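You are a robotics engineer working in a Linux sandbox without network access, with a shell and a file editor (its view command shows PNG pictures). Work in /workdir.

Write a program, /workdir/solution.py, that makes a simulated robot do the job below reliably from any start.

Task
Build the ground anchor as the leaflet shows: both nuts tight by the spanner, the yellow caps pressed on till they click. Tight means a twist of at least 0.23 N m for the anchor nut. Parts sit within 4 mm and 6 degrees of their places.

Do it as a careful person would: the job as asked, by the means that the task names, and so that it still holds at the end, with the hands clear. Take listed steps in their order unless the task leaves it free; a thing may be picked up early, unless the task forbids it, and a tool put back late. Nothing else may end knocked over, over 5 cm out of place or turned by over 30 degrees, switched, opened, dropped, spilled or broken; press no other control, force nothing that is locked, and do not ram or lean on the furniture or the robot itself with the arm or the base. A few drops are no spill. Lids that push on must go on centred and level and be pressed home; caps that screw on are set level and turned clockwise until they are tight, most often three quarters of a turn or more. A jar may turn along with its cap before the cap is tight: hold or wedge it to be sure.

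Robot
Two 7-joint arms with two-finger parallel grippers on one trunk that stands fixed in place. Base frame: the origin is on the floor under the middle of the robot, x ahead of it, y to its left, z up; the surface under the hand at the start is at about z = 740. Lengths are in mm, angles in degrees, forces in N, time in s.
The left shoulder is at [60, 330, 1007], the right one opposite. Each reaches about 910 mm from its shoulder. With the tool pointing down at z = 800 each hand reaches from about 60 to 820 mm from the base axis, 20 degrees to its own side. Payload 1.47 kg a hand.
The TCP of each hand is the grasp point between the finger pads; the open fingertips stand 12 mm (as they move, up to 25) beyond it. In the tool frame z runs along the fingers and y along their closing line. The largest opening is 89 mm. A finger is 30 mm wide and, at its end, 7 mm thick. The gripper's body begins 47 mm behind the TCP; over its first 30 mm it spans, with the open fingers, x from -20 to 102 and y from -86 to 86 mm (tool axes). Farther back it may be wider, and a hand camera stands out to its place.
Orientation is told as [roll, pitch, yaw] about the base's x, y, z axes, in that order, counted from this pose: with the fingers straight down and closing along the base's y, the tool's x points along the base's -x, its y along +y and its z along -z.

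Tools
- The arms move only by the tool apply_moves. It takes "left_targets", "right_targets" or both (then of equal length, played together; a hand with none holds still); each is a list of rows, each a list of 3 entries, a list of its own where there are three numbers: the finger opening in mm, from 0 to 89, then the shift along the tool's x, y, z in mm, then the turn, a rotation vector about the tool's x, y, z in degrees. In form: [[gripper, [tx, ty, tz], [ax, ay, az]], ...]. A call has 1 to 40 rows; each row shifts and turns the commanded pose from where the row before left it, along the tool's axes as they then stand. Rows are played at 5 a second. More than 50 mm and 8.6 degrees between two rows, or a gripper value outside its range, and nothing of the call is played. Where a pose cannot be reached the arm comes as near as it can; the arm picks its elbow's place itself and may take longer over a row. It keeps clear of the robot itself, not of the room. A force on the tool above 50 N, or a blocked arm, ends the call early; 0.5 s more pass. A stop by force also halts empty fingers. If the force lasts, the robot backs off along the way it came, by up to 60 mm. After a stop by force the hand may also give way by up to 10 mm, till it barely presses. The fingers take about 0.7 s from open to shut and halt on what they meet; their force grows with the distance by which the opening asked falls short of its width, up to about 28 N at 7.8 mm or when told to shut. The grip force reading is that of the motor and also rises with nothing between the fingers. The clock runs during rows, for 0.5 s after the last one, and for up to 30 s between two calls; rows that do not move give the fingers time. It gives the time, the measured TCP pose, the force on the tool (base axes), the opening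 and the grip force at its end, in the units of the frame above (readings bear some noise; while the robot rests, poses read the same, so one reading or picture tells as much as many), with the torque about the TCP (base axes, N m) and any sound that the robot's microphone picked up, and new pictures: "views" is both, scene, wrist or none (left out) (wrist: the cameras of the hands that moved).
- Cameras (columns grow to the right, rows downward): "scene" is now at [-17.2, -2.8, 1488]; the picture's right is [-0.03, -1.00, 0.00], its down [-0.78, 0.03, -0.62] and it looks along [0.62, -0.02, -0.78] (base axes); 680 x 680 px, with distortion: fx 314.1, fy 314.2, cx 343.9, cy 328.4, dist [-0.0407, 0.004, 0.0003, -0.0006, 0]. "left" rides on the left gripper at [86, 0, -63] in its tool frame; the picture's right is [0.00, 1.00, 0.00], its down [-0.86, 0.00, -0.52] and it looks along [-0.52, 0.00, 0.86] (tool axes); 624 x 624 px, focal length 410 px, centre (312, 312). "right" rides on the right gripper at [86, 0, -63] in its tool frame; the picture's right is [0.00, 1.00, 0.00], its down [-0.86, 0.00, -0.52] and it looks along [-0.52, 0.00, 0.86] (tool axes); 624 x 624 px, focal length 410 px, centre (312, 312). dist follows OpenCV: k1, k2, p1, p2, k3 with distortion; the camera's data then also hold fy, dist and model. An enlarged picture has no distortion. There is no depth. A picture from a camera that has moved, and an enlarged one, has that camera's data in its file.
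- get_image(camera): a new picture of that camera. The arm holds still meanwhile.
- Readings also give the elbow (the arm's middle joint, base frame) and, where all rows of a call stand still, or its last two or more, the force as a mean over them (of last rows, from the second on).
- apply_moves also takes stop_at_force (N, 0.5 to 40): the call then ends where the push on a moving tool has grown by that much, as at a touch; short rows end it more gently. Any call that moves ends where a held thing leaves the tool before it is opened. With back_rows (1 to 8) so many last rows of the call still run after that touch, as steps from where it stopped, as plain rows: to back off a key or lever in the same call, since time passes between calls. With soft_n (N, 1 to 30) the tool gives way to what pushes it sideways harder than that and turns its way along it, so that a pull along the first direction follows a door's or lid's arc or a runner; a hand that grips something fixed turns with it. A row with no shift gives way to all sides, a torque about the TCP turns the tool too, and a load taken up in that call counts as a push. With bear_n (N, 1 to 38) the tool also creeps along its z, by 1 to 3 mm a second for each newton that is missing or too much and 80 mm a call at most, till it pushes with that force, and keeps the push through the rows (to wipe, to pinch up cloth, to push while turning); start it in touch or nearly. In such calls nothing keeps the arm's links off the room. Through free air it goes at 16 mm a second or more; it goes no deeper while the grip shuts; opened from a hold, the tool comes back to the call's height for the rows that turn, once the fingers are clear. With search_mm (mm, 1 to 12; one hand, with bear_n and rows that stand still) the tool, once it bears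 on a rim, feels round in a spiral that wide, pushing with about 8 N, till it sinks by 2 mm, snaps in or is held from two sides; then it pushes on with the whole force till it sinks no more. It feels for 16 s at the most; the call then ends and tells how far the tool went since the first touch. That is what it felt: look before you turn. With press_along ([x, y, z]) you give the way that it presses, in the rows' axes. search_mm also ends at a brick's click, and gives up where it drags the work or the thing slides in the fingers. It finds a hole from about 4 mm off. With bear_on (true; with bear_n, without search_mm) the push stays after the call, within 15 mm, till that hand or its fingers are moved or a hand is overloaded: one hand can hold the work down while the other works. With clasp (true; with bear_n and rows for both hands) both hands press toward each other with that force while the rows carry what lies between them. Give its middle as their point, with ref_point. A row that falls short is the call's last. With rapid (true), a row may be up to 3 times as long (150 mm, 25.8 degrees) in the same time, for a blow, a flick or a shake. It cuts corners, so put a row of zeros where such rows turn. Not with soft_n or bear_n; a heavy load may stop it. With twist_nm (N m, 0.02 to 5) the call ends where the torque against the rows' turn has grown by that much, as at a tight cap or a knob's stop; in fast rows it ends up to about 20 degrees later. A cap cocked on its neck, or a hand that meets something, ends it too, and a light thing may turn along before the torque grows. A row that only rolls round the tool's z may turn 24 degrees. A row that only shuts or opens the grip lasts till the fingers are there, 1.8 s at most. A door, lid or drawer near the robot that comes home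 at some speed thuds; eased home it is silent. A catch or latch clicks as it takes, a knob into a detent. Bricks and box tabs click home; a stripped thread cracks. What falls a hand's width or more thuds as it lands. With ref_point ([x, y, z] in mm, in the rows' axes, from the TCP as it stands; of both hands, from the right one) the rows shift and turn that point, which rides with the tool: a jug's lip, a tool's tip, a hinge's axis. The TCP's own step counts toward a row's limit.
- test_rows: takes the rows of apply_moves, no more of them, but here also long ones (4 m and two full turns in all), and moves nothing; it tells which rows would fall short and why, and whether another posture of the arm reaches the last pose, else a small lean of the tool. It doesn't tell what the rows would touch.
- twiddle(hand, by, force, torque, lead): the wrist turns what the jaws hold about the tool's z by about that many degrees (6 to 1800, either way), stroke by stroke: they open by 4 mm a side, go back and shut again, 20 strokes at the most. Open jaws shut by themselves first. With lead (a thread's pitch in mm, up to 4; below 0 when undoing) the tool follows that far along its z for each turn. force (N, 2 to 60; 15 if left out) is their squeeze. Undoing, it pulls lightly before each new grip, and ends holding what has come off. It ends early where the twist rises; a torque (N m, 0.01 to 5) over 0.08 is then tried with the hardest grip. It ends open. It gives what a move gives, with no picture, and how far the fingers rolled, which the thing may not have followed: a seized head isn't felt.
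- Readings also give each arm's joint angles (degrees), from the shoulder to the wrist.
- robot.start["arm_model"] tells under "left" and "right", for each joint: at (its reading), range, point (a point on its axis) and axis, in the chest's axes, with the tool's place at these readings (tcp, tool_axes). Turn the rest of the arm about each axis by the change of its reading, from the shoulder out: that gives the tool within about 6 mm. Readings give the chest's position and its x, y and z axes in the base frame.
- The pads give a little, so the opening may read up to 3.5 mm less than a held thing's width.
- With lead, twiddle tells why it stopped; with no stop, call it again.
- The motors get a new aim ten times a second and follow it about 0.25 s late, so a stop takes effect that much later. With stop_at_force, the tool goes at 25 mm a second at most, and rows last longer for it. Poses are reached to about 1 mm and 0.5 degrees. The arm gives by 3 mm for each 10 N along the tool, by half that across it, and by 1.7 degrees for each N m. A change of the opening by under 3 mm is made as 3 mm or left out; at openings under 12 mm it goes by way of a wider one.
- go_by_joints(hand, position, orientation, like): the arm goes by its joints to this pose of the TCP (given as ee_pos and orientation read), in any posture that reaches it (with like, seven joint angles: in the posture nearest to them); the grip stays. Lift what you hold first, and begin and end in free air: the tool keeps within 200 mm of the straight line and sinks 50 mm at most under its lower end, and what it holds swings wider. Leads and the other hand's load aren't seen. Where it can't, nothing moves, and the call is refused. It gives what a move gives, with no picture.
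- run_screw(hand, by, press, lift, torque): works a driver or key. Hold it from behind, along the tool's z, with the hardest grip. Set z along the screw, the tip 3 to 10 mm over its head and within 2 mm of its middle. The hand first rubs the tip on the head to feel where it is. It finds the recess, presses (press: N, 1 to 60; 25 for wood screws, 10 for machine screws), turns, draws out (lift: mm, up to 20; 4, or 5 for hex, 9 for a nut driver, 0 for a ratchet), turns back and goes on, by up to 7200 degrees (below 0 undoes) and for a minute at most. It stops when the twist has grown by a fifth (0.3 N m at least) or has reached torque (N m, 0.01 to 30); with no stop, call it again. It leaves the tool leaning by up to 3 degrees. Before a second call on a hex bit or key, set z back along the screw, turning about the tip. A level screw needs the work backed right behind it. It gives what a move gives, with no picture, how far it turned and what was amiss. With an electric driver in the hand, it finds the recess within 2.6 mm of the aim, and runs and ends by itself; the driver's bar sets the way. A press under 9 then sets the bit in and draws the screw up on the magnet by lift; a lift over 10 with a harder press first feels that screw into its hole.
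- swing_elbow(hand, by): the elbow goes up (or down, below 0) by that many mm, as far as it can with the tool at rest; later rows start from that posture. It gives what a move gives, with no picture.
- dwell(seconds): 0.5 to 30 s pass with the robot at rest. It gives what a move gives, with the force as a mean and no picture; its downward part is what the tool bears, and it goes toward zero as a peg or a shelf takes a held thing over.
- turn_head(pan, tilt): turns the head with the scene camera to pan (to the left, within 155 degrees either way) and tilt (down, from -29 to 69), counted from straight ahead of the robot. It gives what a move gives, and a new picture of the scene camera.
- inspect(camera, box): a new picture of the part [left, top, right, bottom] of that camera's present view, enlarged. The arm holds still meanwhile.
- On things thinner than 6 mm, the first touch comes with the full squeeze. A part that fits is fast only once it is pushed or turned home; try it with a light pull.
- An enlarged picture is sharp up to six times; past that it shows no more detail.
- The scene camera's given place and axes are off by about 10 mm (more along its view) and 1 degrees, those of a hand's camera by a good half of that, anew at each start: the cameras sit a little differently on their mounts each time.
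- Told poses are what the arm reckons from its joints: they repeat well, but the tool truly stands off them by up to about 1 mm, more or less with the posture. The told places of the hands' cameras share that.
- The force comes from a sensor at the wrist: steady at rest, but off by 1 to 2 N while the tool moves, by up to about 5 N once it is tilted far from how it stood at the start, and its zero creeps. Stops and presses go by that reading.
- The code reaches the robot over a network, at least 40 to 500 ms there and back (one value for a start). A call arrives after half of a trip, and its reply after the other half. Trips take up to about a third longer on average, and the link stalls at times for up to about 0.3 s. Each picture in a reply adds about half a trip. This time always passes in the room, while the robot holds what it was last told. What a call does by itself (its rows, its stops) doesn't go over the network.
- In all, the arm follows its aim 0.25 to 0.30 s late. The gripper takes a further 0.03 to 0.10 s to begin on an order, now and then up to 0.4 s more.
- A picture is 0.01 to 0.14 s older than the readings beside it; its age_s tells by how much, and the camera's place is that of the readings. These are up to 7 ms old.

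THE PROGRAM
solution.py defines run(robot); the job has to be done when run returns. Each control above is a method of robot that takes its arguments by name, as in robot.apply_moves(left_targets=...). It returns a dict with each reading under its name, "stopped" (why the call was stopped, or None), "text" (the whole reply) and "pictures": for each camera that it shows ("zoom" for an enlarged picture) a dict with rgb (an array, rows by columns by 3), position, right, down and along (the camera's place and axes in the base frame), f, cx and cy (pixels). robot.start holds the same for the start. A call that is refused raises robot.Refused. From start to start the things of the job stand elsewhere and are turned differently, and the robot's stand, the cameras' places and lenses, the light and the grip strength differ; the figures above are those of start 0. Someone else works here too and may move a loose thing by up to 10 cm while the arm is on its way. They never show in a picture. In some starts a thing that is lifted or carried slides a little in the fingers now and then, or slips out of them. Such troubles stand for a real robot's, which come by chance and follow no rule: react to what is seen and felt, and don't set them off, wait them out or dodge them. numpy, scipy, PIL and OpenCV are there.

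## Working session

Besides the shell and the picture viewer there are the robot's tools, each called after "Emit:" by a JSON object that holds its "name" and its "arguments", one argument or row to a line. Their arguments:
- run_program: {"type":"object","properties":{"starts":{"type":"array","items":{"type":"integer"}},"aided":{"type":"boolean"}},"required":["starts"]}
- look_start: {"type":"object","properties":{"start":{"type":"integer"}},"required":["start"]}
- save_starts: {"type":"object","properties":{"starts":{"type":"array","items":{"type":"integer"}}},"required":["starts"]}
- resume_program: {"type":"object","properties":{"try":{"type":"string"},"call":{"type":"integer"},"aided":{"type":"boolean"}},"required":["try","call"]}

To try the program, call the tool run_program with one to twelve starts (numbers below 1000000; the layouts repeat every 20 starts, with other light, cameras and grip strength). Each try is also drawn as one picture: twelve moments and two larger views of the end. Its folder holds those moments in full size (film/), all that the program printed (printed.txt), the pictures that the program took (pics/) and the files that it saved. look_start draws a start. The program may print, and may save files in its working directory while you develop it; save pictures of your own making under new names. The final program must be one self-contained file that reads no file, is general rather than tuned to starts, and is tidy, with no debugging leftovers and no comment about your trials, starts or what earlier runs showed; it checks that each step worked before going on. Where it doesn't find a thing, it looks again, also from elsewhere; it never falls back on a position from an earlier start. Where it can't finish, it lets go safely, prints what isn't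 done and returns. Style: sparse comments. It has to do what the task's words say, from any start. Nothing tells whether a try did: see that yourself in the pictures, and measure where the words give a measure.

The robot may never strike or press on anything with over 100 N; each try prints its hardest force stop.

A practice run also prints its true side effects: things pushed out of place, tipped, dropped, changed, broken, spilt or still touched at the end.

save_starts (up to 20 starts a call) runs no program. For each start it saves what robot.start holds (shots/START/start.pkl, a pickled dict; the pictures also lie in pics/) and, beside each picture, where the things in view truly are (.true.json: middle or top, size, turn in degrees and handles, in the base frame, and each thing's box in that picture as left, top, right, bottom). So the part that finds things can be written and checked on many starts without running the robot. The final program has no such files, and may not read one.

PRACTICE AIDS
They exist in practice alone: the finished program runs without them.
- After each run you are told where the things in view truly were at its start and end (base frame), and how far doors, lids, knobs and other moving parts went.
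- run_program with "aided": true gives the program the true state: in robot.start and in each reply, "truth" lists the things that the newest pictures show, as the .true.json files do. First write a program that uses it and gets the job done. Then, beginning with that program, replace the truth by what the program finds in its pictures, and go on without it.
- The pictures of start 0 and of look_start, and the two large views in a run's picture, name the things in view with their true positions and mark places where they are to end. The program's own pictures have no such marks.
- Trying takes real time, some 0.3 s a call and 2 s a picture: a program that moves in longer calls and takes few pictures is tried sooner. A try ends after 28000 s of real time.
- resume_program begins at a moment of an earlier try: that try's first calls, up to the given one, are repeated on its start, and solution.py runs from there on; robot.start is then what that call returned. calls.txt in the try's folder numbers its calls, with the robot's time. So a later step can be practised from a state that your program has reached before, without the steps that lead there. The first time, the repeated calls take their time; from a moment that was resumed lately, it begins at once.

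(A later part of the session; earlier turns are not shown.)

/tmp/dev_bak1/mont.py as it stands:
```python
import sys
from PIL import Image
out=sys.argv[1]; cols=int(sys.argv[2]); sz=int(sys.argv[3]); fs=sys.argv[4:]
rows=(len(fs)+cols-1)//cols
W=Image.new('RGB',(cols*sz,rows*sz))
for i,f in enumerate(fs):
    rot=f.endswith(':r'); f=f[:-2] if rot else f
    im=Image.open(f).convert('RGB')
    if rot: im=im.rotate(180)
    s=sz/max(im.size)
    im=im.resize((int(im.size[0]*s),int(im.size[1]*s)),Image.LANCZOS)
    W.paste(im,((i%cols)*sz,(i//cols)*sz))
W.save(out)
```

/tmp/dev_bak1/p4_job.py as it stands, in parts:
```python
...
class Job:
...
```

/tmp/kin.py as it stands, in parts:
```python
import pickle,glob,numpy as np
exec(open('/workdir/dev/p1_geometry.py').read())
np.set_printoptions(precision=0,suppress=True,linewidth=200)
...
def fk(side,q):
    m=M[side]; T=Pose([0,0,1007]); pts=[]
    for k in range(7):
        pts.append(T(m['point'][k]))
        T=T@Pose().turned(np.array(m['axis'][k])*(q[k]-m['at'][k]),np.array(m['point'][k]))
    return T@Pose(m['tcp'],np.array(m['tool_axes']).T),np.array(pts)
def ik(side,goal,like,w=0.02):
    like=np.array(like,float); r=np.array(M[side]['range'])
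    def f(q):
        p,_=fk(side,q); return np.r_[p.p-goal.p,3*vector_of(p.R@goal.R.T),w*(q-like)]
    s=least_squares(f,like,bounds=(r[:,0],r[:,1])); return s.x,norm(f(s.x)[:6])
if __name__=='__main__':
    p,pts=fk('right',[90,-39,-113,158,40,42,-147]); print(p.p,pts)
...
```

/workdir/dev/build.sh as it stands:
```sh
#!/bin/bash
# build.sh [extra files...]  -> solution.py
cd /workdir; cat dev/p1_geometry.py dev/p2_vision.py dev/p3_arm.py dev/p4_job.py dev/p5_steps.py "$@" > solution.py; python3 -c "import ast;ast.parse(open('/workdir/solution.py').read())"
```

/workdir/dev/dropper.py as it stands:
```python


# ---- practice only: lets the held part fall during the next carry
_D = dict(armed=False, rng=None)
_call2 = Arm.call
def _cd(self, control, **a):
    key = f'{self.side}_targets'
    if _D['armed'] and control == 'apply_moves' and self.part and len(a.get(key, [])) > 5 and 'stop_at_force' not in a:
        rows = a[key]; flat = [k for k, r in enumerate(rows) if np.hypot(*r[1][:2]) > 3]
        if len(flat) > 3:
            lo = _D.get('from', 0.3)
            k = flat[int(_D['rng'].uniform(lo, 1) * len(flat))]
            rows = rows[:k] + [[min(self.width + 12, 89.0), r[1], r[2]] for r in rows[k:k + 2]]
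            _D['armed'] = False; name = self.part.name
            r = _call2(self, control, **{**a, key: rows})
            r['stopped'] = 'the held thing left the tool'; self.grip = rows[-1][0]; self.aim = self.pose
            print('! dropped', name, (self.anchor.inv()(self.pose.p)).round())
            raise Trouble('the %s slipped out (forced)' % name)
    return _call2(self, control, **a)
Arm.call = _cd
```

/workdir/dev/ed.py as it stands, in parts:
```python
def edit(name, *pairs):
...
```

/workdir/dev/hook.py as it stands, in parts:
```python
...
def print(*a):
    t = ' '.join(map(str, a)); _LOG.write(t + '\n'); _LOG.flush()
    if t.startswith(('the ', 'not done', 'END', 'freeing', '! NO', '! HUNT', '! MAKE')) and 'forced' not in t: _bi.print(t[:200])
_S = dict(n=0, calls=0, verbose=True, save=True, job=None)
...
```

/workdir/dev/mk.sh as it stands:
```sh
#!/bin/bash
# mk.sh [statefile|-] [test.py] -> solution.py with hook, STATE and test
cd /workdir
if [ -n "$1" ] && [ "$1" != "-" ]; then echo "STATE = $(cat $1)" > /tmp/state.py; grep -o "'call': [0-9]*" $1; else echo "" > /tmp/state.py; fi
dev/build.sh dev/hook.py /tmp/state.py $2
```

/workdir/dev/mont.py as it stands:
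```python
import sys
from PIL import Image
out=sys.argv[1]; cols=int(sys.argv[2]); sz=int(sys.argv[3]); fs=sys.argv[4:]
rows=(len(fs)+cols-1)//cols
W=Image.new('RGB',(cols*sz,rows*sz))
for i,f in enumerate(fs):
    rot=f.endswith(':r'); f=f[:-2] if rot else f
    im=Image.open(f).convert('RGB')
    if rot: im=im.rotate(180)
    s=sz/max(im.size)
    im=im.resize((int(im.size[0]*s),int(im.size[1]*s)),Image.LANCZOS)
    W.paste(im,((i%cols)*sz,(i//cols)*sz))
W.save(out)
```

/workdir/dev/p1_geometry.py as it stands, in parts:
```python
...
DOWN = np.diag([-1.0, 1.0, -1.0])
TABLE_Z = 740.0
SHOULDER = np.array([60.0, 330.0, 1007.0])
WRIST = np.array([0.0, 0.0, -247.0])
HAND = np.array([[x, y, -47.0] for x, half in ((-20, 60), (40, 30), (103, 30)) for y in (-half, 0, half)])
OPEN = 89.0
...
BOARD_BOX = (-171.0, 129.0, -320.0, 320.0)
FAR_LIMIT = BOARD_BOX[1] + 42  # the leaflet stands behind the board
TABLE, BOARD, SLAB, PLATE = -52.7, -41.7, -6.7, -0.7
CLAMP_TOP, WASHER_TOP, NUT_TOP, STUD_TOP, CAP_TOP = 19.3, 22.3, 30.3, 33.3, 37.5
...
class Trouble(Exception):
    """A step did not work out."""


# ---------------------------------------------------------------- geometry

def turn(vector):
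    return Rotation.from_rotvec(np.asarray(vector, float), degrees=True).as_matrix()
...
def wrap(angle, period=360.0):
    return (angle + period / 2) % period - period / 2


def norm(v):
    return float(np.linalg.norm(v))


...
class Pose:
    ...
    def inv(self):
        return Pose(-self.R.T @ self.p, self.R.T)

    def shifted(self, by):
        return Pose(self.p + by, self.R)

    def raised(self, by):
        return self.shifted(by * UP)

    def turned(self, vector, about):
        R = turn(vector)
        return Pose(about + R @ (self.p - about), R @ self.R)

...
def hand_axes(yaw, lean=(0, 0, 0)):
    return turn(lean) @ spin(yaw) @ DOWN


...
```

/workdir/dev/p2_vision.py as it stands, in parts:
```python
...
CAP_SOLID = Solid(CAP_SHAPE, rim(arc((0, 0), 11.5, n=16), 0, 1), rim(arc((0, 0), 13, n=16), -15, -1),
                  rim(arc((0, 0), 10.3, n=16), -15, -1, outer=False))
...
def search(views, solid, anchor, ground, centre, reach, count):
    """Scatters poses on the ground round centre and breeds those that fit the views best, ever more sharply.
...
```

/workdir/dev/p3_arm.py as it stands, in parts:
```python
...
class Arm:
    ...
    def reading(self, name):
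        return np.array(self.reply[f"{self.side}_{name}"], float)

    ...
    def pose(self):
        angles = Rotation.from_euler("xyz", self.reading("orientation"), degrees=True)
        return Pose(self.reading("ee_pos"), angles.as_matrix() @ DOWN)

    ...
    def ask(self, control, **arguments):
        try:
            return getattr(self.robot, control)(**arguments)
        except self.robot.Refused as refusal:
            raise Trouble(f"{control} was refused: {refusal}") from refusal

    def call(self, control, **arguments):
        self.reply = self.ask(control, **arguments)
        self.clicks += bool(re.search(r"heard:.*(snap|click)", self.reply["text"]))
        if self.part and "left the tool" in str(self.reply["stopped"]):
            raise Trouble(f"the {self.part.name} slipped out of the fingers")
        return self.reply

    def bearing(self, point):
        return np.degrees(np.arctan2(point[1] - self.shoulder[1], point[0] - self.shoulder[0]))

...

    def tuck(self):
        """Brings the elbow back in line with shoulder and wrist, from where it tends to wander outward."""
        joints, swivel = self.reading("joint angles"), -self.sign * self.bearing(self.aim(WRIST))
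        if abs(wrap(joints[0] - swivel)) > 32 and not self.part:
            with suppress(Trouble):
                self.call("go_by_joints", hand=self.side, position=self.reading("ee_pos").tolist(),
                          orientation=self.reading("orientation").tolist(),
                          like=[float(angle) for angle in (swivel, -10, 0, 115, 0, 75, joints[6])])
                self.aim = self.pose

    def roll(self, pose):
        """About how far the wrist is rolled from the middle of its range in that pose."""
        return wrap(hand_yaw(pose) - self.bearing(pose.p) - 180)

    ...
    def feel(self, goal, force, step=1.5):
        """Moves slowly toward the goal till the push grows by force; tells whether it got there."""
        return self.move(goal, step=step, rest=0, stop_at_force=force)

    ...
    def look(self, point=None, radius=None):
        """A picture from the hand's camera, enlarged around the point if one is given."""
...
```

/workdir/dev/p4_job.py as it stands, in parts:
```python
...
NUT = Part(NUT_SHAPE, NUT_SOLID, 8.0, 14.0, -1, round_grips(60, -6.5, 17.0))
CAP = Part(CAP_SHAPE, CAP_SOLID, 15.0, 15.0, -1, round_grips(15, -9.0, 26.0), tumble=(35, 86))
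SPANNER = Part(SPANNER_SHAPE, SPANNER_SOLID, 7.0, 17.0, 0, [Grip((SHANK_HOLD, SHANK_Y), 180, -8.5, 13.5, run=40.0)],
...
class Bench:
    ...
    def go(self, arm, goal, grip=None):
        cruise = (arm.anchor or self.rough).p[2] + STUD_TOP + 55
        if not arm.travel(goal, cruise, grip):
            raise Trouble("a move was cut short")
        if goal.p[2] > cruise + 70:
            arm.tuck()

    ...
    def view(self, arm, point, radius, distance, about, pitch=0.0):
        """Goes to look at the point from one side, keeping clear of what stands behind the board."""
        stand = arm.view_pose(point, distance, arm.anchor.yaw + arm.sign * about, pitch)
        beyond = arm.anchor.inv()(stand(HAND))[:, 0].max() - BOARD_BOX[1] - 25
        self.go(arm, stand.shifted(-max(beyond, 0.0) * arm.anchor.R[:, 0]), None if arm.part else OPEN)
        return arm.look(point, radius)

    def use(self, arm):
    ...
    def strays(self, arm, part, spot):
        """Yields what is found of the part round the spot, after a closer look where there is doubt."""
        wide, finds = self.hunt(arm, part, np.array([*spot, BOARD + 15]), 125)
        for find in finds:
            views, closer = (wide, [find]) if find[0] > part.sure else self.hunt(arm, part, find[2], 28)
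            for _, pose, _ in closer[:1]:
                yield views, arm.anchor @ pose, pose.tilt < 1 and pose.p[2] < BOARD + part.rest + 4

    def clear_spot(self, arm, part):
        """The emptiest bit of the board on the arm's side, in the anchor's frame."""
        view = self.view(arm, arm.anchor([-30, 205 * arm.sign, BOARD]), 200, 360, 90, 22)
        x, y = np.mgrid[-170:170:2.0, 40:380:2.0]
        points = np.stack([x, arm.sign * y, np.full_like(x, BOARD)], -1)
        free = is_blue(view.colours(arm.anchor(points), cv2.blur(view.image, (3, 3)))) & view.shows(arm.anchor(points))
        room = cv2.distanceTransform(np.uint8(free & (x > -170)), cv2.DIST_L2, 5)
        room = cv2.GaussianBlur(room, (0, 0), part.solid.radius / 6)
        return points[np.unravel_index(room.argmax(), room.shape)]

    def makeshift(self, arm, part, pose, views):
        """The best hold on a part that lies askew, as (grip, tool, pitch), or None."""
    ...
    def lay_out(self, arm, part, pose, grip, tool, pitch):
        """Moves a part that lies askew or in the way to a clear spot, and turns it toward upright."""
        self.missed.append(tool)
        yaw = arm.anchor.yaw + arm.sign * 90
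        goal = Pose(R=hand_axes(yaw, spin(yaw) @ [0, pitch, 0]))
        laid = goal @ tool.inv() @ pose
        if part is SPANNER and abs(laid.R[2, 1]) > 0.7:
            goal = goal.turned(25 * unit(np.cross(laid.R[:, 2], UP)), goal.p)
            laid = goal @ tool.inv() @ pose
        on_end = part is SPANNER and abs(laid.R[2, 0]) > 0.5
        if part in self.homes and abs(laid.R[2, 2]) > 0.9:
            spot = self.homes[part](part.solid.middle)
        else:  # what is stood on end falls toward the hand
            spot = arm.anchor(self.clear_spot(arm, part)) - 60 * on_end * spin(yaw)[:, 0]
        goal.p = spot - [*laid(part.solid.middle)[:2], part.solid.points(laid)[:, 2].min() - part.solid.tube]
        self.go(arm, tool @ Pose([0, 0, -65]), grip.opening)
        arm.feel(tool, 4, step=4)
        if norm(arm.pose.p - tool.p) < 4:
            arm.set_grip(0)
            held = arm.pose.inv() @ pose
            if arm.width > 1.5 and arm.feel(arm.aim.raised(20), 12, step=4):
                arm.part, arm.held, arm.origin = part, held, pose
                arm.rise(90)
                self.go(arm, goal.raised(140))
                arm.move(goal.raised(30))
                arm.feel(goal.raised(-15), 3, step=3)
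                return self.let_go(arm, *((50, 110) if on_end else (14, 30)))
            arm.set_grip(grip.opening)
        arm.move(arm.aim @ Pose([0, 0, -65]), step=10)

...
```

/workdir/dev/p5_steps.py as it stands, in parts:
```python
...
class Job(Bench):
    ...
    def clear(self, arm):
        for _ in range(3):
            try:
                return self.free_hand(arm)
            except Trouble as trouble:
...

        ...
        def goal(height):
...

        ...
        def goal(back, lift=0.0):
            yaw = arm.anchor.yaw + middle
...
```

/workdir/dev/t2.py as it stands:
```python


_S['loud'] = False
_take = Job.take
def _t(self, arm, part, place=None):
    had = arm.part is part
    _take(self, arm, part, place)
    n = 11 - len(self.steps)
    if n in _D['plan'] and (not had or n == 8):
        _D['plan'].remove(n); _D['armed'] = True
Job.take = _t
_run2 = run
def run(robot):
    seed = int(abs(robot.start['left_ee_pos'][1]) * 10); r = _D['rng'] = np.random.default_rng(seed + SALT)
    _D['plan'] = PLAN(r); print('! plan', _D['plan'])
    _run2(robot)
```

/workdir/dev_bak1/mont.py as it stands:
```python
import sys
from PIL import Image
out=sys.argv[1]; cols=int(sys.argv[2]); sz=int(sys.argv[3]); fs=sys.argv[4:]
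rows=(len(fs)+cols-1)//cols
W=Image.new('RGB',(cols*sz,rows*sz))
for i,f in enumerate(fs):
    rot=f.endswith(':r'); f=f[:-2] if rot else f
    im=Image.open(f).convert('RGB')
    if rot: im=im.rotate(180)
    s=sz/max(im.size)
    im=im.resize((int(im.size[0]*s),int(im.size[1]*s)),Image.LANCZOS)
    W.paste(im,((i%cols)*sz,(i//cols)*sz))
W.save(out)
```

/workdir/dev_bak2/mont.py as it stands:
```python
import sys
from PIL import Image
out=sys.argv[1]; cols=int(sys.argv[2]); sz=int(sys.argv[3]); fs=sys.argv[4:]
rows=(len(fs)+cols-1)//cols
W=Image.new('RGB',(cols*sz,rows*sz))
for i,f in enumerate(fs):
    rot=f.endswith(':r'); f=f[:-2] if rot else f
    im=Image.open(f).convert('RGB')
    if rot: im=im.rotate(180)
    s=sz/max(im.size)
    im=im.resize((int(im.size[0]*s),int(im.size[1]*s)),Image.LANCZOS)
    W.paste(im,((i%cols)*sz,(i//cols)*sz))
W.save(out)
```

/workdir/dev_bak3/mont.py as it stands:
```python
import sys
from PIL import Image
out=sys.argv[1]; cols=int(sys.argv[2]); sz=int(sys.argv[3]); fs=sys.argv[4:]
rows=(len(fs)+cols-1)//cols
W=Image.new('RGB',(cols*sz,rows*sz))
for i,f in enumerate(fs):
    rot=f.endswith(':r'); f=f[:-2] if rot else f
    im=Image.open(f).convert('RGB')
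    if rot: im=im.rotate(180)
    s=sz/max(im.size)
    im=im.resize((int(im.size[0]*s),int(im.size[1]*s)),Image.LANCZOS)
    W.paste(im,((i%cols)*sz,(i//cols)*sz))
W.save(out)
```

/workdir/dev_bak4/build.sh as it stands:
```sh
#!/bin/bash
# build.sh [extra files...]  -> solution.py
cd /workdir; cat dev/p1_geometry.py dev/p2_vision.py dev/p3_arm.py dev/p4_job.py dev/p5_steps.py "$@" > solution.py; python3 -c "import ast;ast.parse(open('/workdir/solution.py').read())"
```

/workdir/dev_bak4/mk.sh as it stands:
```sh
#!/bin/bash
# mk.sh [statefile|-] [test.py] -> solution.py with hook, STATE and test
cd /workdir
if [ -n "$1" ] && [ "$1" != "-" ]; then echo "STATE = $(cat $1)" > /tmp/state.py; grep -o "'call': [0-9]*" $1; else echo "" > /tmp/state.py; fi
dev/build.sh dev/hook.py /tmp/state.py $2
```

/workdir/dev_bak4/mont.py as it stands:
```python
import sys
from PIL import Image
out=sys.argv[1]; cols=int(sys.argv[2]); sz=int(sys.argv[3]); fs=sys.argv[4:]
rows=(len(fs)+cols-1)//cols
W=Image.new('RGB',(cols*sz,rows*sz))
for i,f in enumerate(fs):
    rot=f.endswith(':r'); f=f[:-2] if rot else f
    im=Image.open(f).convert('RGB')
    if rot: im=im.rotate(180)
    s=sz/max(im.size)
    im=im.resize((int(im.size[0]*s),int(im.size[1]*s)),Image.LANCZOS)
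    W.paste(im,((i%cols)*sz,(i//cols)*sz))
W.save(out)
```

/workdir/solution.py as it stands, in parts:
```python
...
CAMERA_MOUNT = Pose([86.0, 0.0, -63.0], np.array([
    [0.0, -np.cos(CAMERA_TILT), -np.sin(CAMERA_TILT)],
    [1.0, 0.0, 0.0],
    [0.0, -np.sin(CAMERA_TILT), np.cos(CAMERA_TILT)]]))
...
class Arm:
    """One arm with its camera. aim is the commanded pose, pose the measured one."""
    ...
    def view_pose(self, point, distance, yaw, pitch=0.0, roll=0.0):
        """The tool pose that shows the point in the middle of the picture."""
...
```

```bash
cd /workdir/runs/031_start43; sed -n 88,100p log.txt | sed -E 's/ E\[[^]]*\] J\[[^]]*\]//' | cut -c1-190; sed -n 306,323p log.txt | sed -E 's/ E\[[^]]*\] J\[[^]]*\]//' | cut -c1-190;  python3 ../../dev/mont.py /tmp/m.png 3 480 o105.jpg v113.png v115.png v116.png v146.png o038.jpg; ls o03*
```

```text
  #98 t218.0 l apply p[324.7 150.8 807.3] o[0.1 -0.1 162.5] F[-0.1 0.1 0.4] T[-0.01 -0.02 0.0] w54.8/0.0
    v36 clamp [328.60 160.16 764.48 | 0.2 0.1 y72.6] sup 0.99 col True tool [-1.00 -10.19 -42.80 | -0.3 -0.0 y-90.0]
  #100 t219.7 l apply p[325.1 150.8 795.5] o[0.1 -0.1 162.5] F[0.0 0.1 0.3] T[-0.01 -0.01 0.01] w54.8/0.0
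  #101 t221.5 l apply p[326.2 151.1 781.1] o[-0.4 -0.3 162.5] F[-0.3 0.1 0.2] T[-0.02 -0.03 0.01] w54.8/0.1
  #102 t223.3 l apply p[325.8 151.4 781.0] o[-0.4 -0.3 162.6] F[-1.8 1.5 3.8] T[-0.14 0.0 -0.01] w46.9/26.1
  #103 t224.5 l apply p[325.8 151.1 795.3] o[-0.3 -0.3 162.5] F[0.0 -0.2 -2.4] T[0.02 -0.01 0.01] w46.9/25.9
  #104 t228.3 l apply p[435.8 29.1 872.4] o[-0.2 -0.2 90.1] F[-0.3 0.2 -2.8] T[-0.01 -0.04 0.02] w46.5/26.2
    v37 studs [445.01 -29.95 825.97 | 0.0 0.0 y-0.0] sup 0.98 col True tool [-59.26 -8.89 -46.21 | 0.2 0.2 y-90.2]
  SIGHT studs [0.14 -0.26 -0.21 | 0.0 0.0 y-0.0]
    v38 clamp [446.54 24.30 855.09 | -0.9 2.1 y4.4] sup 0.40 col True tool [-4.90 -10.65 -17.33 | 2.3 1.1 y-85.8]
the clamp put on: the clamp is not seen in the fingers
  #107 t230.8 l apply p[435.8 29.7 902.9] o[-0.2 -0.2 90.2] F[0.0 -0.1 -2.6] T[0.02 0.0 0.01] w46.5/26.0
  #108 t234.7 l apply p[325.9 151.0 796.7] o[-0.7 -0.2 162.6] F[-0.3 0.2 -2.7] T[-0.03 -0.03 0.02] w46.5/26.2
  MAKESHIFT washer [-34.06 -178.17 -29.75 | 27.8 58.5 y-16.2] t65 w 26.0 tool [-23.82 -180.60 -9.77 | 10.5 11.1 y-172.1] pitch 46 call 351
  #352 t854.6 r apply p[385.7 -236.3 1015.2] o[-0.1 22.0 -89.8] F[0.2 -1.0 -0.8] T[0.15 0.03 0.03] w88.8/0.1
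  #354 t859.9 r apply p[400.3 -222.2 845.9] o[-12.0 -9.3 -171.2] F[0.1 -0.7 -0.4] T[0.08 0.01 -0.01] w36.0/0.1
  #355 t864.1 r apply p[387.7 -210.0 782.8] o[-12.0 -9.3 -171.1] F[0.4 -1.1 -0.4] T[0.14 0.06 -0.01] w36.0/0.1
  #356 t866.1 r apply p[389.4 -210.4 787.1] o[-12.2 -9.2 -171.0] F[-0.5 0.4 8.6] T[0.12 0.02 0.01] w3.3/25.2
  #357 t867.9 r apply p[387.5 -210.4 802.8] o[-12.1 -9.5 -171.1] F[0.1 0.0 -0.6] T[-0.02 0.02 0.01] w2.6/25.5
  #358 t871.1 r apply p[388.0 -210.3 893.0] o[-12.1 -9.5 -171.1] F[-0.1 -0.5 -0.9] T[0.05 -0.01 0.0] w2.6/25.6
  #359 t875.5 r apply p[295.2 -218.1 918.0] o[-0.5 46.3 -90.1] F[1.1 -1.4 -1.5] T[0.25 0.11 0.12] w2.6/24.9
  #360 t877.3 r apply p[295.6 -217.3 808.1] o[0.1 46.4 -89.6] F[1.0 -1.2 -1.8] T[0.27 0.1 0.12] w2.6/25.8
  #361 t880.4 r apply p[295.5 -218.2 779.2] o[0.1 46.4 -89.6] F[1.7 -1.9 0.1] T[0.25 0.11 0.14] w2.6/25.0 stopped in row 12 (right hand): touch
  #362 t882.3 r apply p[295.5 -218.2 779.5] o[0.1 46.4 -89.6] F[2.4 -1.2 -0.2] T[0.25 0.13 0.14] w16.8/0.0
  #363 t883.8 r apply p[295.2 -239.7 799.5] o[0.1 46.4 -90.1] F[1.3 -1.4 -1.4] T[0.25 0.13 0.15] w16.8/0.1
  #364 t891.5 r apply p[290.0 -270.8 959.5] o[-0.1 -0.2 88.1] F[-0.7 0.5 0.2] T[-0.11 -0.11 0.0] w88.8/0.2
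  #365 t893.1 r go_by p[290.0 -270.7 958.9] o[0.0 -0.4 88.0] F[-0.6 0.4 0.2] T[-0.1 -0.11 0.01] w88.8/0.0
  #367 t898.2 r apply p[357.5 -176.4 960.1] o[0.2 -0.1 -151.7] F[-1.0 0.1 -0.1] T[-0.05 -0.16 0.01] w88.8/0.0
  #369 t903.0 r apply p[241.1 -166.1 959.9] o[0.1 -0.3 -31.9] F[-0.9 0.2 0.2] T[-0.06 -0.15 0.01] w88.8/0.0
  #371 t907.0 r apply p[300.0 -208.2 1014.2] o[0.0 21.8 -92.1] F[0.7 -0.6 -0.2] T[0.06 0.08 0.04] w88.8/0.0
  #372 t908.6 r go_by p[300.1 -208.3 1013.9] o[0.2 21.7 -92.0] F[0.1 -0.8 -0.5] T[0.1 0.01 0.02] w88.8/0.1
o030.jpg
o031.jpg
o033.jpg
o035.jpg
o036.jpg
o037.jpg
o038.jpg
o039.jpg
```

View /tmp/m.png

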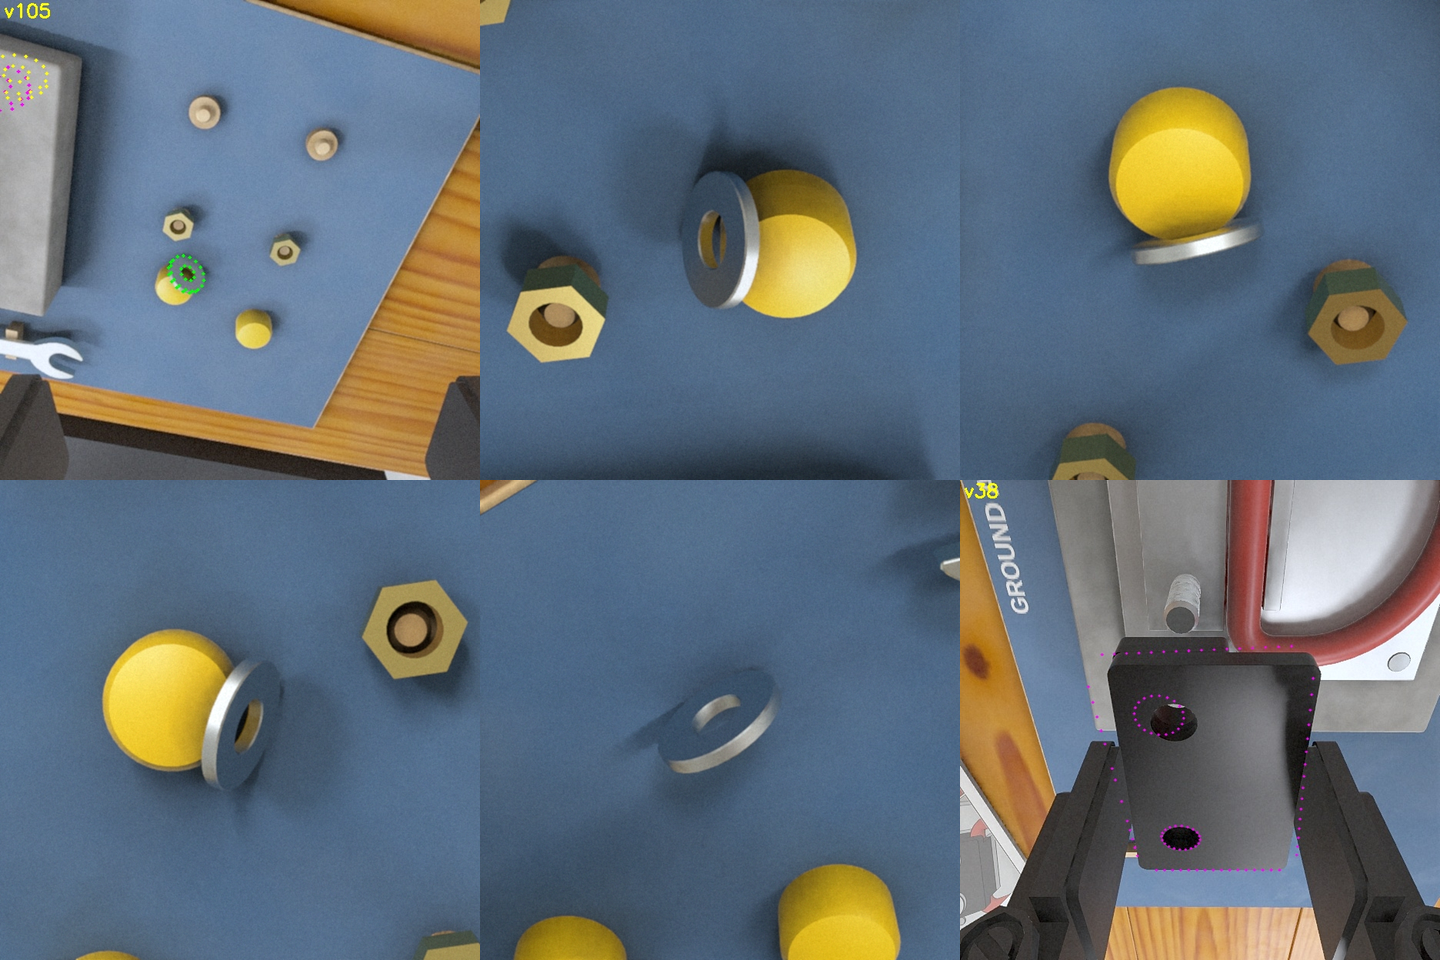

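```bash
cd /workdir; cat dev/ed.py; cat > /tmp/e.py <<'E'
exec(open('/workdir/dev/ed.py').read())
edit('p1_geometry.py', ('''    """A step did not work out."""
''', '''    """A step did not work out."""


class Refusal(Trouble):
    """The robot would not take a call."""
'''))
edit('p3_arm.py', ('raise Trouble(f"{control} was refused', 'raise Refusal(f"{control} was refused'),
 (('    def tuck(self):', '    def roll(self, pose):'), '''    def swivel(self, pose):
        """The first joint's angle that puts the elbow in line with shoulder and wrist."""
        return -self.sign * self.bearing(pose(WRIST))

    def go_by_joints(self, goal):
        posture = self.swivel(goal), -10, 0, 115, 0, 75, self.sign * self.roll(goal)
        with suppress(Refusal):
            self.call("go_by_joints", hand=self.side, position=goal.p.tolist(), like=[float(a) for a in posture],
                      orientation=Rotation.from_matrix(goal.R @ DOWN).as_euler("xyz", degrees=True).tolist())
            self.aim = self.pose

    def tuck(self):
        """Brings the elbow back from where it tends to wander outward."""
        if abs(wrap(self.reading("joint angles")[0] - self.swivel(self.aim))) > 32 and not self.part:
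            self.go_by_joints(self.pose)

'''))
edit('p4_job.py',
 ('yaw = arm.anchor.yaw + arm.sign * 90\n', 'yaw = arm.anchor.yaw + arm.sign * (50 if part.round else 90)\n'),
 ('x, y = np.mgrid[-170:170:2.0, 40:380:2.0]', 'x, y = np.mgrid[-170:30 if part.round else 170:2.0, 40:380:2.0]'),
 ('np.uint8(free & (x > -170))', 'np.uint8(free & (x > x.min()) & (x < x.max()))'),
 ('''        arm.feel(tool, 4, step=4)
        if norm(arm.pose.p - tool.p) < 4:''', '''        arm.feel(tool @ Pose([0, 0, 2.5]), 4, step=4)
        if norm(arm.pose.p - tool.p) < 4:'''),
 ('''                self.go(arm, goal.raised(140))
''', '''                self.go(arm, Pose(goal.raised(150).p, hand_axes(yaw)))
                if pitch > 30:
                    arm.go_by_joints(goal.raised(150))
'''))
E
python3 /tmp/e.py; grep -n "def swivel" -A22 dev/p3_arm.py
```

```text
def edit(name, *pairs):
    p=f'/workdir/dev/{name}.py'; s=open(p).read()
    for a,b in pairs:
        if isinstance(a,tuple):
            i=s.index(a[0]); j=s.index(a[1],i) if a[1] else len(s); s=s[:i]+b+s[j:]
        else:
            assert s.count(a)==1,(name,a,s.count(a)); s=s.replace(a,b)
    open(p,'w').write(s)Traceback (most recent call last):
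  File "/tmp/e.py", line 2, in <module>
    edit('p1_geometry.py', ('''    """A step did not work out."""
    ~~~~^^^^^^^^^^^^^^^^^^^^^^^^^^^^^^^^^^^^^^^^^^^^^^^^^^^^^^^^^
    ''', '''    """A step did not work out."""
    ^^^^^^^^^^^^^^^^^^^^^^^^^^^^^^^^^^^^^^^^^^
    ...<3 lines>...
        """The robot would not take a call."""
        ^^^^^^^^^^^^^^^^^^^^^^^^^^^^^^^^^^^^^^
    '''))
    ^^^^^
  File "<string>", line 2, in edit
FileNotFoundError: [Errno 2] No such file or directory: '/workdir/dev/p1_geometry.py.py'
```

```bash
cd /workdir; sed -i "s/'p1_geometry.py'/'p1_geometry'/; s/'p3_arm.py'/'p3_arm'/; s/'p4_job.py'/'p4_job'/" /tmp/e.py; python3 /tmp/e.py; cat > dev/tcap.py <<'E'

def run(robot):
    j = Job(robot); a = j.right; _S['verbose'] = True; _S['save'] = False
    j.use(a)
    r = np.random.default_rng(int(abs(robot.start['left_ee_pos'][1]) * 10))
    spot = (-60, -190); last = None; res = []
    def find(spot):
        for s in (spot, (-60, -200)):
            for views, pose, level in j.strays(a, CAP, s):
                return views, pose
    for n in range(ROUNDS):
        try:
            views, pose = find(spot)
            rel = a.anchor.inv() @ pose
            if last:
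                res.append((*last, round(pose.tilt))); print('RESULT', res[-1]); last = None
            real = pose.tilt > 150
            if real:
                v = VARIANTS[r.integers(len(VARIANTS))]
            else:
                v = (94, 0); pose = pose.turned(180 * pose.R[:, 0], pose(CAP_SOLID.middle))
            CAP.tumble = (35, v[0]); _S['variant'] = v[1]
            m = j.makeshift(a, CAP, pose, views)
            grip, tool, pitch = m
            laid = Pose(R=hand_axes(0, [0, pitch, 0])) @ tool.inv() @ pose
            j.last_seen[CAP] = rel.p[:2]
            j.lay_out(a, CAP, pose, *m); j.missed = []
            spot = j.last_seen[CAP]
            if real and norm(spot - rel.p[:2]) > 0: last = (v, round(laid.tilt), round(pitch))
        except Exception as t:
            print('the trouble', repr(t)); j.clear(a)
    _bi.print(res)
E
(echo "ROUNDS=22; VARIANTS=[(82,0),(86,0),(90,0),(94,0)]"; cat dev/tcap.py) > /tmp/t.py; dev/mk.sh - /tmp/t.py
```

```text
(no output)
```

Emit:
{"name": "run_program", "arguments": {
  "starts": [40,44,51,53]
}}

```text
start 40: the program ran to its end; ended at 1377 s after 497 calls; force stops 0; side effects: none; picture: runs/033_start40/film.png
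truly, at the start (base frame, mm): anchor ring middle [471.0, 238.0, 763.0], turned 157.0 degrees; ring clamp middle [335.0, 220.0, 758.0], turned -158.0 degrees; thick washer middle [480.0, -95.0, 760.0], turned -90.0 degrees; thick washer middle [480.0, -165.0, 760.0], turned -90.0 degrees; anchor nut middle [410.0, -95.0, 761.0], turned -90.0 degrees; nut cap middle [327.0, -89.0, 759.0], turned -117.0 degrees; anchor nut middle [410.0, -165.0, 761.0], turned -90.0 degrees; nut cap middle [348.0, -148.0, 759.0], turned -13.0 degrees; anchor slab middle [413.0, 70.0, 789.0], turned -90.0 degrees; ground anchor board middle [390.0, 70.0, 752.0], turned -90.0 degrees; fitting spanner middle [280.0, 39.0, 764.0], turned -90.0 degrees; anchor leaflet middle [677.0, 175.0, 873.0], turned -85.0 degrees
truly, at the end (base frame, mm): anchor ring middle [471.0, 238.0, 763.0], turned 157.0 degrees; ring clamp middle [335.0, 220.0, 758.0], turned -158.0 degrees; thick washer middle [480.0, -95.0, 760.0], turned -90.0 degrees; thick washer middle [480.0, -165.0, 760.0], turned -90.0 degrees; anchor nut middle [410.0, -95.0, 761.0], turned -90.0 degrees; nut cap middle [303.0, -120.0, 764.0], turned -138.0 degrees; anchor nut middle [410.0, -165.0, 761.0], turned -90.0 degrees; nut cap middle [336.0, -142.0, 759.0], turned 145.0 degrees; fitting spanner middle [280.0, 39.0, 764.0], turned -90.0 degrees; anchor slab middle [413.0, 70.0, 789.0], turned -90.0 degrees; ground anchor board middle [390.0, 70.0, 752.0], turned -90.0 degrees
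the trouble Trouble('the cap slipped out of the fingers')
the trouble Trouble('the cap slipped out of the fingers')
the trouble Trouble('the cap slipped out of the fingers')
the trouble Trouble('the cap slipped out of the fingers')
the trouble Trouble('the cap slipped out of the fingers')
[((94, 0), 94, 69, 89), ((82, 0), 82, 68, 177), ((90, 0), 90, 68, 89), ((86, 0), 86, 69, 177), ((94, 0), 94, 67, 0), ((82, 0), 82, 69, 178), ((94, 0), 94, 66, 92), ((90, 0), 90, 69, 89)]

start 44: the program ran to its end; ended at 1416 s after 511 calls; force stops 0; side effects: none; picture: runs/033_start44/film.png
truly, at the start (base frame, mm): anchor ring middle [464.0, 280.0, 765.0], turned -90.0 degrees; ring clamp middle [366.0, 264.0, 758.0], turned 131.0 degrees; thick washer middle [480.0, -95.0, 760.0], turned -90.0 degrees; thick washer middle [480.0, -165.0, 760.0], turned -90.0 degrees; anchor nut middle [410.0, -95.0, 761.0], turned -90.0 degrees; nut cap middle [355.0, -65.0, 759.0], turned -151.0 degrees; anchor nut middle [410.0, -165.0, 761.0], turned -90.0 degrees; nut cap middle [366.0, -166.0, 759.0], turned 46.0 degrees; anchor slab middle [412.0, 70.0, 789.0], turned -90.0 degrees; anchor leaflet middle [696.0, 137.0, 873.0], turned -100.0 degrees; ground anchor board middle [390.0, 70.0, 752.0], turned -90.0 degrees; fitting spanner middle [280.0, 39.0, 764.0], turned -90.0 degrees
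truly, at the end (base frame, mm): anchor ring middle [464.0, 280.0, 765.0], turned -90.0 degrees; ring clamp middle [366.0, 264.0, 758.0], turned 131.0 degrees; thick washer middle [480.0, -95.0, 760.0], turned -90.0 degrees; thick washer middle [480.0, -165.0, 760.0], turned -90.0 degrees; anchor nut middle [410.0, -95.0, 761.0], turned -90.0 degrees; nut cap middle [308.0, -123.0, 764.0], turned -141.0 degrees; anchor nut middle [410.0, -163.0, 761.0], turned -103.0 degrees; nut cap middle [345.0, -82.0, 764.0], turned 45.0 degrees; fitting spanner middle [280.0, 39.0, 764.0], turned -90.0 degrees; anchor slab middle [412.0, 70.0, 789.0], turned -90.0 degrees; ground anchor board middle [390.0, 70.0, 752.0], turned -90.0 degrees; anchor leaflet middle [696.0, 137.0, 873.0], turned -100.0 degrees
[((86, 0), 86, 66, 179), ((90, 0), 90, 70, 89), ((86, 0), 86, 64, 0), ((90, 0), 90, 70, 178), ((94, 0), 94, 68, 89), ((94, 0), 94, 68, 90), ((86, 0), 86, 70, 178), ((82, 0), 82, 69, 177), ((94, 0), 94, 69, 89), ((94, 0), 94, 67, 87), ((82, 0), 82, 65, 178), ((86, 0), 86, 68, 92)]

start 51: the program ran to its end; ended at 1348 s after 496 calls; force stops 0; side effects: none; picture: runs/033_start51/film.png
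truly, at the start (base frame, mm): anchor ring middle [567.0, 261.0, 761.0], turned 166.0 degrees; ring clamp middle [434.0, 264.0, 758.0], turned 20.0 degrees; thick washer middle [580.0, -95.0, 760.0], turned -90.0 degrees; thick washer middle [580.0, -165.0, 760.0], turned -90.0 degrees; anchor nut middle [510.0, -95.0, 761.0], turned -90.0 degrees; nut cap middle [451.0, -110.0, 759.0], turned -54.0 degrees; anchor nut middle [510.0, -165.0, 761.0], turned -90.0 degrees; nut cap middle [440.0, -165.0, 759.0], turned -90.0 degrees; anchor slab middle [512.0, 70.0, 789.0], turned -90.0 degrees; fitting spanner middle [380.0, 39.0, 764.0], turned -90.0 degrees; ground anchor board middle [490.0, 70.0, 752.0], turned -90.0 degrees
truly, at the end (base frame, mm): anchor ring middle [567.0, 261.0, 761.0], turned 166.0 degrees; ring clamp middle [434.0, 264.0, 758.0], turned 20.0 degrees; thick washer middle [580.0, -95.0, 760.0], turned -90.0 degrees; thick washer middle [580.0, -165.0, 760.0], turned -90.0 degrees; anchor nut middle [510.0, -95.0, 761.0], turned -90.0 degrees; nut cap middle [385.0, -122.0, 764.0], turned 39.0 degrees; anchor nut middle [510.0, -164.0, 761.0], turned -97.0 degrees; nut cap middle [441.0, -85.0, 759.0], turned -119.0 degrees; fitting spanner middle [380.0, 39.0, 764.0], turned -90.0 degrees; ground anchor board middle [490.0, 70.0, 752.0], turned -90.0 degrees; anchor slab middle [512.0, 70.0, 789.0], turned -90.0 degrees; anchor leaflet middle [802.0, 20.0, 873.0], turned -89.0 degrees
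the trouble Trouble('the cap slipped out of the fingers')
the trouble Trouble('the cap slipped out of the fingers')
the trouble Trouble('the cap slipped out of the fingers')
the trouble Trouble('the cap slipped out of the fingers')
[((94, 0), 94, 69, 0), ((82, 0), 82, 63, 176), ((94, 0), 94, 69, 177), ((90, 0), 90, 63, 0), ((94, 0), 94, 68, 89), ((82, 0), 82, 66, 178), ((90, 0), 90, 70, 88), ((82, 0), 82, 70, 177), ((82, 0), 82, 65, 88), ((94, 0), 94, 69, 89), ((82, 0), 82, 69, 178)]

start 53: the program ran to its end; ended at 1726 s after 588 calls; force stops 0; side effects: none; picture: runs/033_start53/film.png
truly, at the start (base frame, mm): anchor ring middle [445.0, 194.0, 761.0], turned -102.0 degrees; ring clamp middle [355.0, 230.0, 758.0], turned -90.0 degrees; thick washer middle [480.0, -145.0, 760.0], turned -90.0 degrees; thick washer middle [480.0, -215.0, 760.0], turned -90.0 degrees; anchor nut middle [410.0, -145.0, 761.0], turned -90.0 degrees; nut cap middle [364.0, -154.0, 759.0], turned -54.0 degrees; anchor nut middle [410.0, -215.0, 761.0], turned -90.0 degrees; nut cap middle [340.0, -215.0, 759.0], turned -90.0 degrees; anchor slab middle [412.0, 20.0, 789.0], turned -90.0 degrees; ground anchor board middle [390.0, 20.0, 752.0], turned -90.0 degrees; anchor leaflet middle [706.0, 89.0, 873.0], turned -93.0 degrees; fitting spanner middle [280.0, -11.0, 764.0], turned -90.0 degrees
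truly, at the end (base frame, mm): anchor ring middle [445.0, 194.0, 761.0], turned -102.0 degrees; ring clamp middle [355.0, 230.0, 758.0], turned -90.0 degrees; thick washer middle [480.0, -145.0, 760.0], turned -90.0 degrees; thick washer middle [480.0, -215.0, 760.0], turned -90.0 degrees; anchor nut middle [410.0, -145.0, 761.0], turned -90.0 degrees; nut cap middle [347.0, -131.0, 764.0], turned 43.0 degrees; anchor nut middle [409.0, -214.0, 761.0], turned -110.0 degrees; nut cap middle [310.0, -171.0, 759.0], turned 77.0 degrees; fitting spanner middle [280.0, -11.0, 764.0], turned -90.0 degrees; anchor slab middle [413.0, 20.0, 789.0], turned -90.0 degrees; ground anchor board middle [390.0, 20.0, 752.0], turned -90.0 degrees; anchor leaflet middle [706.0, 89.0, 873.0], turned -93.0 degrees
[((90, 0), 90, 66, 89), ((82, 0), 82, 69, 176), ((86, 0), 86, 69, 89), ((86, 0), 86, 70, 89), ((90, 0), 90, 67, 90), ((82, 0), 82, 64, 180), ((82, 0), 82, 68, 178), ((94, 0), 94, 69, 90), ((94, 0), 94, 69, 89), ((82, 0), 82, 66, 177), ((82, 0), 82, 70, 91)]
```

```bash
cd /workdir; sed -i 's/tumble=(35, 86)/tumble=(35, 93)/' dev/p4_job.py; cat > dev/elb.py <<'E'
import re,glob,sys
for d in sorted(glob.glob('/workdir/runs/'+sys.argv[1]+'*')):
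    t=open(d+'/log.txt').read()
    r=[];l=[(0,0,0)]
    for m in re.finditer(r'#(\d+) t\S+ ([lr]) \S+ p\[(.*?)\].*?E\[(.*?)\] J\[(.*?)\]',t):
        e=[int(x) for x in m.group(4).split()]
        (r if m.group(2)=='r' else l).append((e[1],int(m.group(1)),e))
    cal=float(re.search(r'CAL \w+.*\[\S+ (\S+) \S+ \|',t).group(1))
    print(d[-12:],'y %.0f'%cal,'wall margin %.0f'%(min(r)[0]-cal+595),'right',min(r)[1:],max(r)[1:],'left',max(l)[1:], 'leant' if 'leant' in t else '')
E
python3 dev/elb.py 033; grep -h -B3 "slipped" runs/033_start40/log.txt | cut -c1-220 | head -24
```

```text
/033_start40 y 70 wall margin 35 right (52, [-24, -490, 1243]) (133, [-83, -105, 1140]) left (2, [-59, 370, 1277]) 
/033_start44 y 70 wall margin 55 right (322, [-5, -470, 1262]) (113, [-76, -113, 1158]) left (2, [51, 338, 1304]) 
/033_start51 y 70 wall margin 96 right (22, [99, -429, 1285]) (226, [190, -231, 1256]) left (1, [-40, 334, 1287]) 
/033_start53 y 21 wall margin 98 right (188, [239, -476, 1195]) (190, [-43, -115, 1185]) left (2, [-51, 309, 1282]) 
  #61 t145.6 r apply p[288.5 -184.3 800.0] o[-3.2 -27.6 -49.0] F[0.8 1.0 0.4] T[-0.1 0.12 -0.09] w25.3/27.6 E[49 -332 1304] J[42 -12 7 163 -38 44 -50]
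  #62 t148.7 r apply p[288.1 -183.8 890.4] o[-3.2 -27.6 -48.9] F[0.7 0.8 0.2] T[-0.08 0.11 -0.08] w25.3/27.8 E[-8 -394 1290] J[46 -28 6 158 -27 62 -63]
  #63 t150.2 r apply p[355.6 -167.5 921.6] o[-0.4 -1.6 -50.0] F[0.1 0.4 -0.6] T[-0.05 0.02 -0.02] w0.0/21.1 E[22 -391 1296] J[47 -24 -16 147 -10 56 -93] heard: thud stopped in row 5 (right hand): the held thing left the 
the trouble Trouble('the cap slipped out of the fingers')
--
  #192 t519.7 r apply p[335.0 -186.4 780.9] o[-3.3 -22.7 131.1] F[0.8 -0.4 0.4] T[0.02 0.02 0.0] w25.3/27.9 E[102 -316 1301] J[7 -2 10 155 37 39 35]
  #193 t521.3 r apply p[335.1 -186.9 800.3] o[-3.3 -22.6 131.2] F[-0.2 0.0 -1.2] T[0.03 0.0 -0.01] w25.3/28.3 E[82 -319 1304] J[7 -6 10 155 35 43 37]
  #194 t523.5 r apply p[334.9 -186.6 862.7] o[-3.3 -22.6 131.1] F[-0.3 0.0 -1.2] T[0.04 0.0 -0.02] w0.0/22.7 E[27 -325 1303] J[5 -16 9 152 30 55 44] stopped in row 9 (right hand): the held thing left the tool
the trouble Trouble('the cap slipped out of the fingers')
--
  #255 t689.4 r apply p[345.0 -198.2 799.7] o[-1.4 -17.1 114.5] F[-0.6 -0.1 -0.6] T[0.0 -0.08 -0.03] w26.0/28.4 E[63 -310 1304] J[-5 -9 23 158 36 37 53]
  #256 t692.5 r apply p[345.1 -198.9 889.5] o[-1.4 -17.1 114.5] F[-0.1 0.2 -0.2] T[-0.05 -0.01 -0.01] w26.0/28.1 E[-16 -304 1294] J[-6 -25 20 153 31 57 59]
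  #257 t698.9 r apply p[338.6 -122.5 923.6] o[0.4 0.0 -49.9] F[0.1 0.0 -0.4] T[-0.02 0.01 0.0] w0.0/22.3 E[7 -354 1299] J[30 -21 6 146 3 55 -96] heard: thud stopped in row 30 (right hand): the held thing left the tool
the trouble Trouble('the cap slipped out of the fingers')
--
  #380 t1050.9 r apply p[287.7 -150.9 799.6] o[-1.9 -17.0 -137.4] F[-0.2 -1.1 -1.0] T[0.1 0.03 -0.06] w25.3/27.7 E[89 -307 1302] J[37 -3 1 150 1 50 -5]
  #381 t1054.0 r apply p[287.8 -151.2 889.3] o[-2.2 -17.3 -137.3] F[0.2 -1.1 -1.4] T[0.09 0.1 -0.06] w25.3/28.2 E[41 -343 1304] J[37 -15 1 144 1 68 -5]
  #382 t1056.0 r apply p[315.1 -171.9 902.9] o[-7.2 -8.1 -102.6] F[-0.3 -0.8 -1.1] T[0.05 0.01 -0.02] w0.0/23.0 E[23 -366 1300] J[38 -20 -6 146 -3 64 -42] heard: thud stopped in row 7 (right hand): the held thing left th
the trouble Trouble('the cap slipped out of the fingers')
--
  #494 t1368.5 r apply p[371.3 -76.8 800.0] o[-1.9 -19.9 129.2] F[-0.4 -1.1 -0.4] T[0.13 -0.05 -0.06] w25.3/28.0 E[135 -292 1292] J[19 6 13 142 32 37 57]
  #495 t1371.6 r apply p[370.9 -77.4 889.7] o[-1.9 -19.8 129.1] F[-0.3 -1.1 -0.6] T[0.14 -0.01 -0.05] w25.3/28.4 E[77 -313 1304] J[18 -6 12 138 27 52 63]
  #496 t1375.2 r apply p[359.7 -143.1 905.2] o[-8.6 2.6 -131.8] F[0.2 -0.8 -0.2] T[0.09 0.04 -0.02] w0.0/20.0 E[24 -342 1302] J[23 -18 4 146 13 53 -29] heard: thud stopped in row 16 (right hand): the held thing left the 
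the trouble Trouble('the cap slipped out of the fingers')
```

```bash
cd /workdir; dev/build.sh; cat > /tmp/k2.py <<'E'
exec(open('/workdir/solution.py').read())
src=open('/tmp/kin.py').read().replace("exec(open('/workdir/dev/p1_geometry.py').read())","").replace("__name__=='__main__'","False")
exec(src)
a=Arm.__new__(Arm); a.side='right'; a.sign=-1; a.shoulder=SHOULDER*[1,-1,1]; a.mount=CAMERA_MOUNT
an=Pose([411,70,792.7]); res=[]
for x in (-170,-130,-80,0):
  for y in (100,0,-80,-160,-240,-320):
    pt=an([x,y,-27])
    for dist in (300,205):
      for about,pitch in ((300,0),(180,0),(60,0),(120,22)):
        ahead=-(a.bearing(pt))
        st=a.view_pose(pt,dist+2*pitch,-(ahead+about),pitch)
        like=[a.swivel(st),-10,0,115,0,75,-a.roll(st)]
        q,e=ik('right',st,like); E=fk('right',q)[1][3]
        res.append((E[1],x,y,dist,about,st.p,q,e))
for r in sorted(res,key=lambda r:r[0])[:14]: print('%.0f'%r[0],*r[1:-1],'%.1f'%r[-1])
E
python3 /tmp/k2.py
```

```text
-509 -170 -240 300 60 [ 175. -148.  959.] [  58.  -55.    0.  160.    0.   76. -104.] 0.0
-504 -170 -320 300 60 [ 185. -209.  959.] [  44.  -68.    0.  164.    0.   84. -100.] 0.0
-467 -130 -240 300 60 [ 218. -142.  959.] [  50.  -47.    0.  156.    0.   71. -106.] 0.0
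-466 -170 -160 300 60 [172. -82. 959.] [  66.  -40.    0.  153.    0.   68. -107.] 0.0
-460 -130 -320 300 60 [ 228. -205.  959.] [  37.  -57.    0.  161.    0.   77. -103.] 0.0
-453 -170 -240 205 60 [ 222. -164.  878.] [  46.  -45.    0.  169.    0.   56. -116.] 0.0
-450 -170 -160 300 120 [ 242.  -91. 1015.] [ 46. -43.  -6. 149.  18.  68. -78.] 0.0
-445 -170 -240 300 120 [ 241. -171. 1015.] [ 30. -57.  -7. 155.  16.  77. -78.] 0.0
-437 -170 -320 205 60 [ 232. -234.  878.] [  29.  -58.    0.  174.    0.   64. -115.] 0.0
-436 -170 -160 205 120 [ 247. -105.  921.] [ 44. -39.  -8. 161.  20.  53. -87.] 0.0
-434 -130 -160 300 60 [214. -75. 959.] [  59.  -34.    0.  149.    0.   65. -108.] 0.0
-434 -170 -240 205 120 [ 244. -186.  921.] [ 27. -56.  -9. 169.  16.  63. -86.] 0.0
-434 -170 -240 205 300 [ 245. -190.  878.] [ 37. -45.   0. 169.   0.  56. 116.] 0.0
-427 -170 -160 300 300 [ 268. -154.  959.] [ 40. -40.   0. 153.   0.  68. 107.] 0.0
```

```bash
cd /workdir; cat > /tmp/e.py <<'E'
exec(open('/workdir/dev/ed.py').read())
edit('p1_geometry', ('FAR_LIMIT = BOARD_BOX[1] + 42  # the leaflet stands behind the board\n', 'FAR_LIMIT = BOARD_BOX[1] + 42  # the leaflet stands behind the board\n'),
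 ('TABLE_Z = 740.0\n', 'TABLE_Z = 740.0\nNEAR_LIMIT = 245.0  # a raised hand nearer than this throws the elbow out\n'))
edit('p4_job',
 (('        """Goes to look at the point from one side', '        return arm.look(point, radius)'),
  '''        """Goes to look at the point from one side, keeping clear of the robot and what stands behind the board."""
        stand = arm.view_pose(point, distance, arm.anchor.yaw + arm.sign * about, pitch)
        beyond = arm.anchor.inv()(stand(HAND))[:, 0].max() - BOARD_BOX[1] - 25
        ahead = max(NEAR_LIMIT - stand.p[0], 0.0) - max(beyond, 0.0)
        self.go(arm, stand.shifted(ahead * arm.anchor.R[:, 0]), None if arm.part else OPEN)
'''))
E
python3 /tmp/e.py; (cat dev/dropper.py dev/t2.py; echo "SALT=3; PLAN=lambda r: [int(r.choice([0,1])), int(r.choice([2,3])), int(r.choice([4,5])), int(r.choice([6,7,8])), int(r.choice([9,10]))]") > /tmp/t.py; dev/mk.sh - /tmp/t.py
```

```text
(no output)
```

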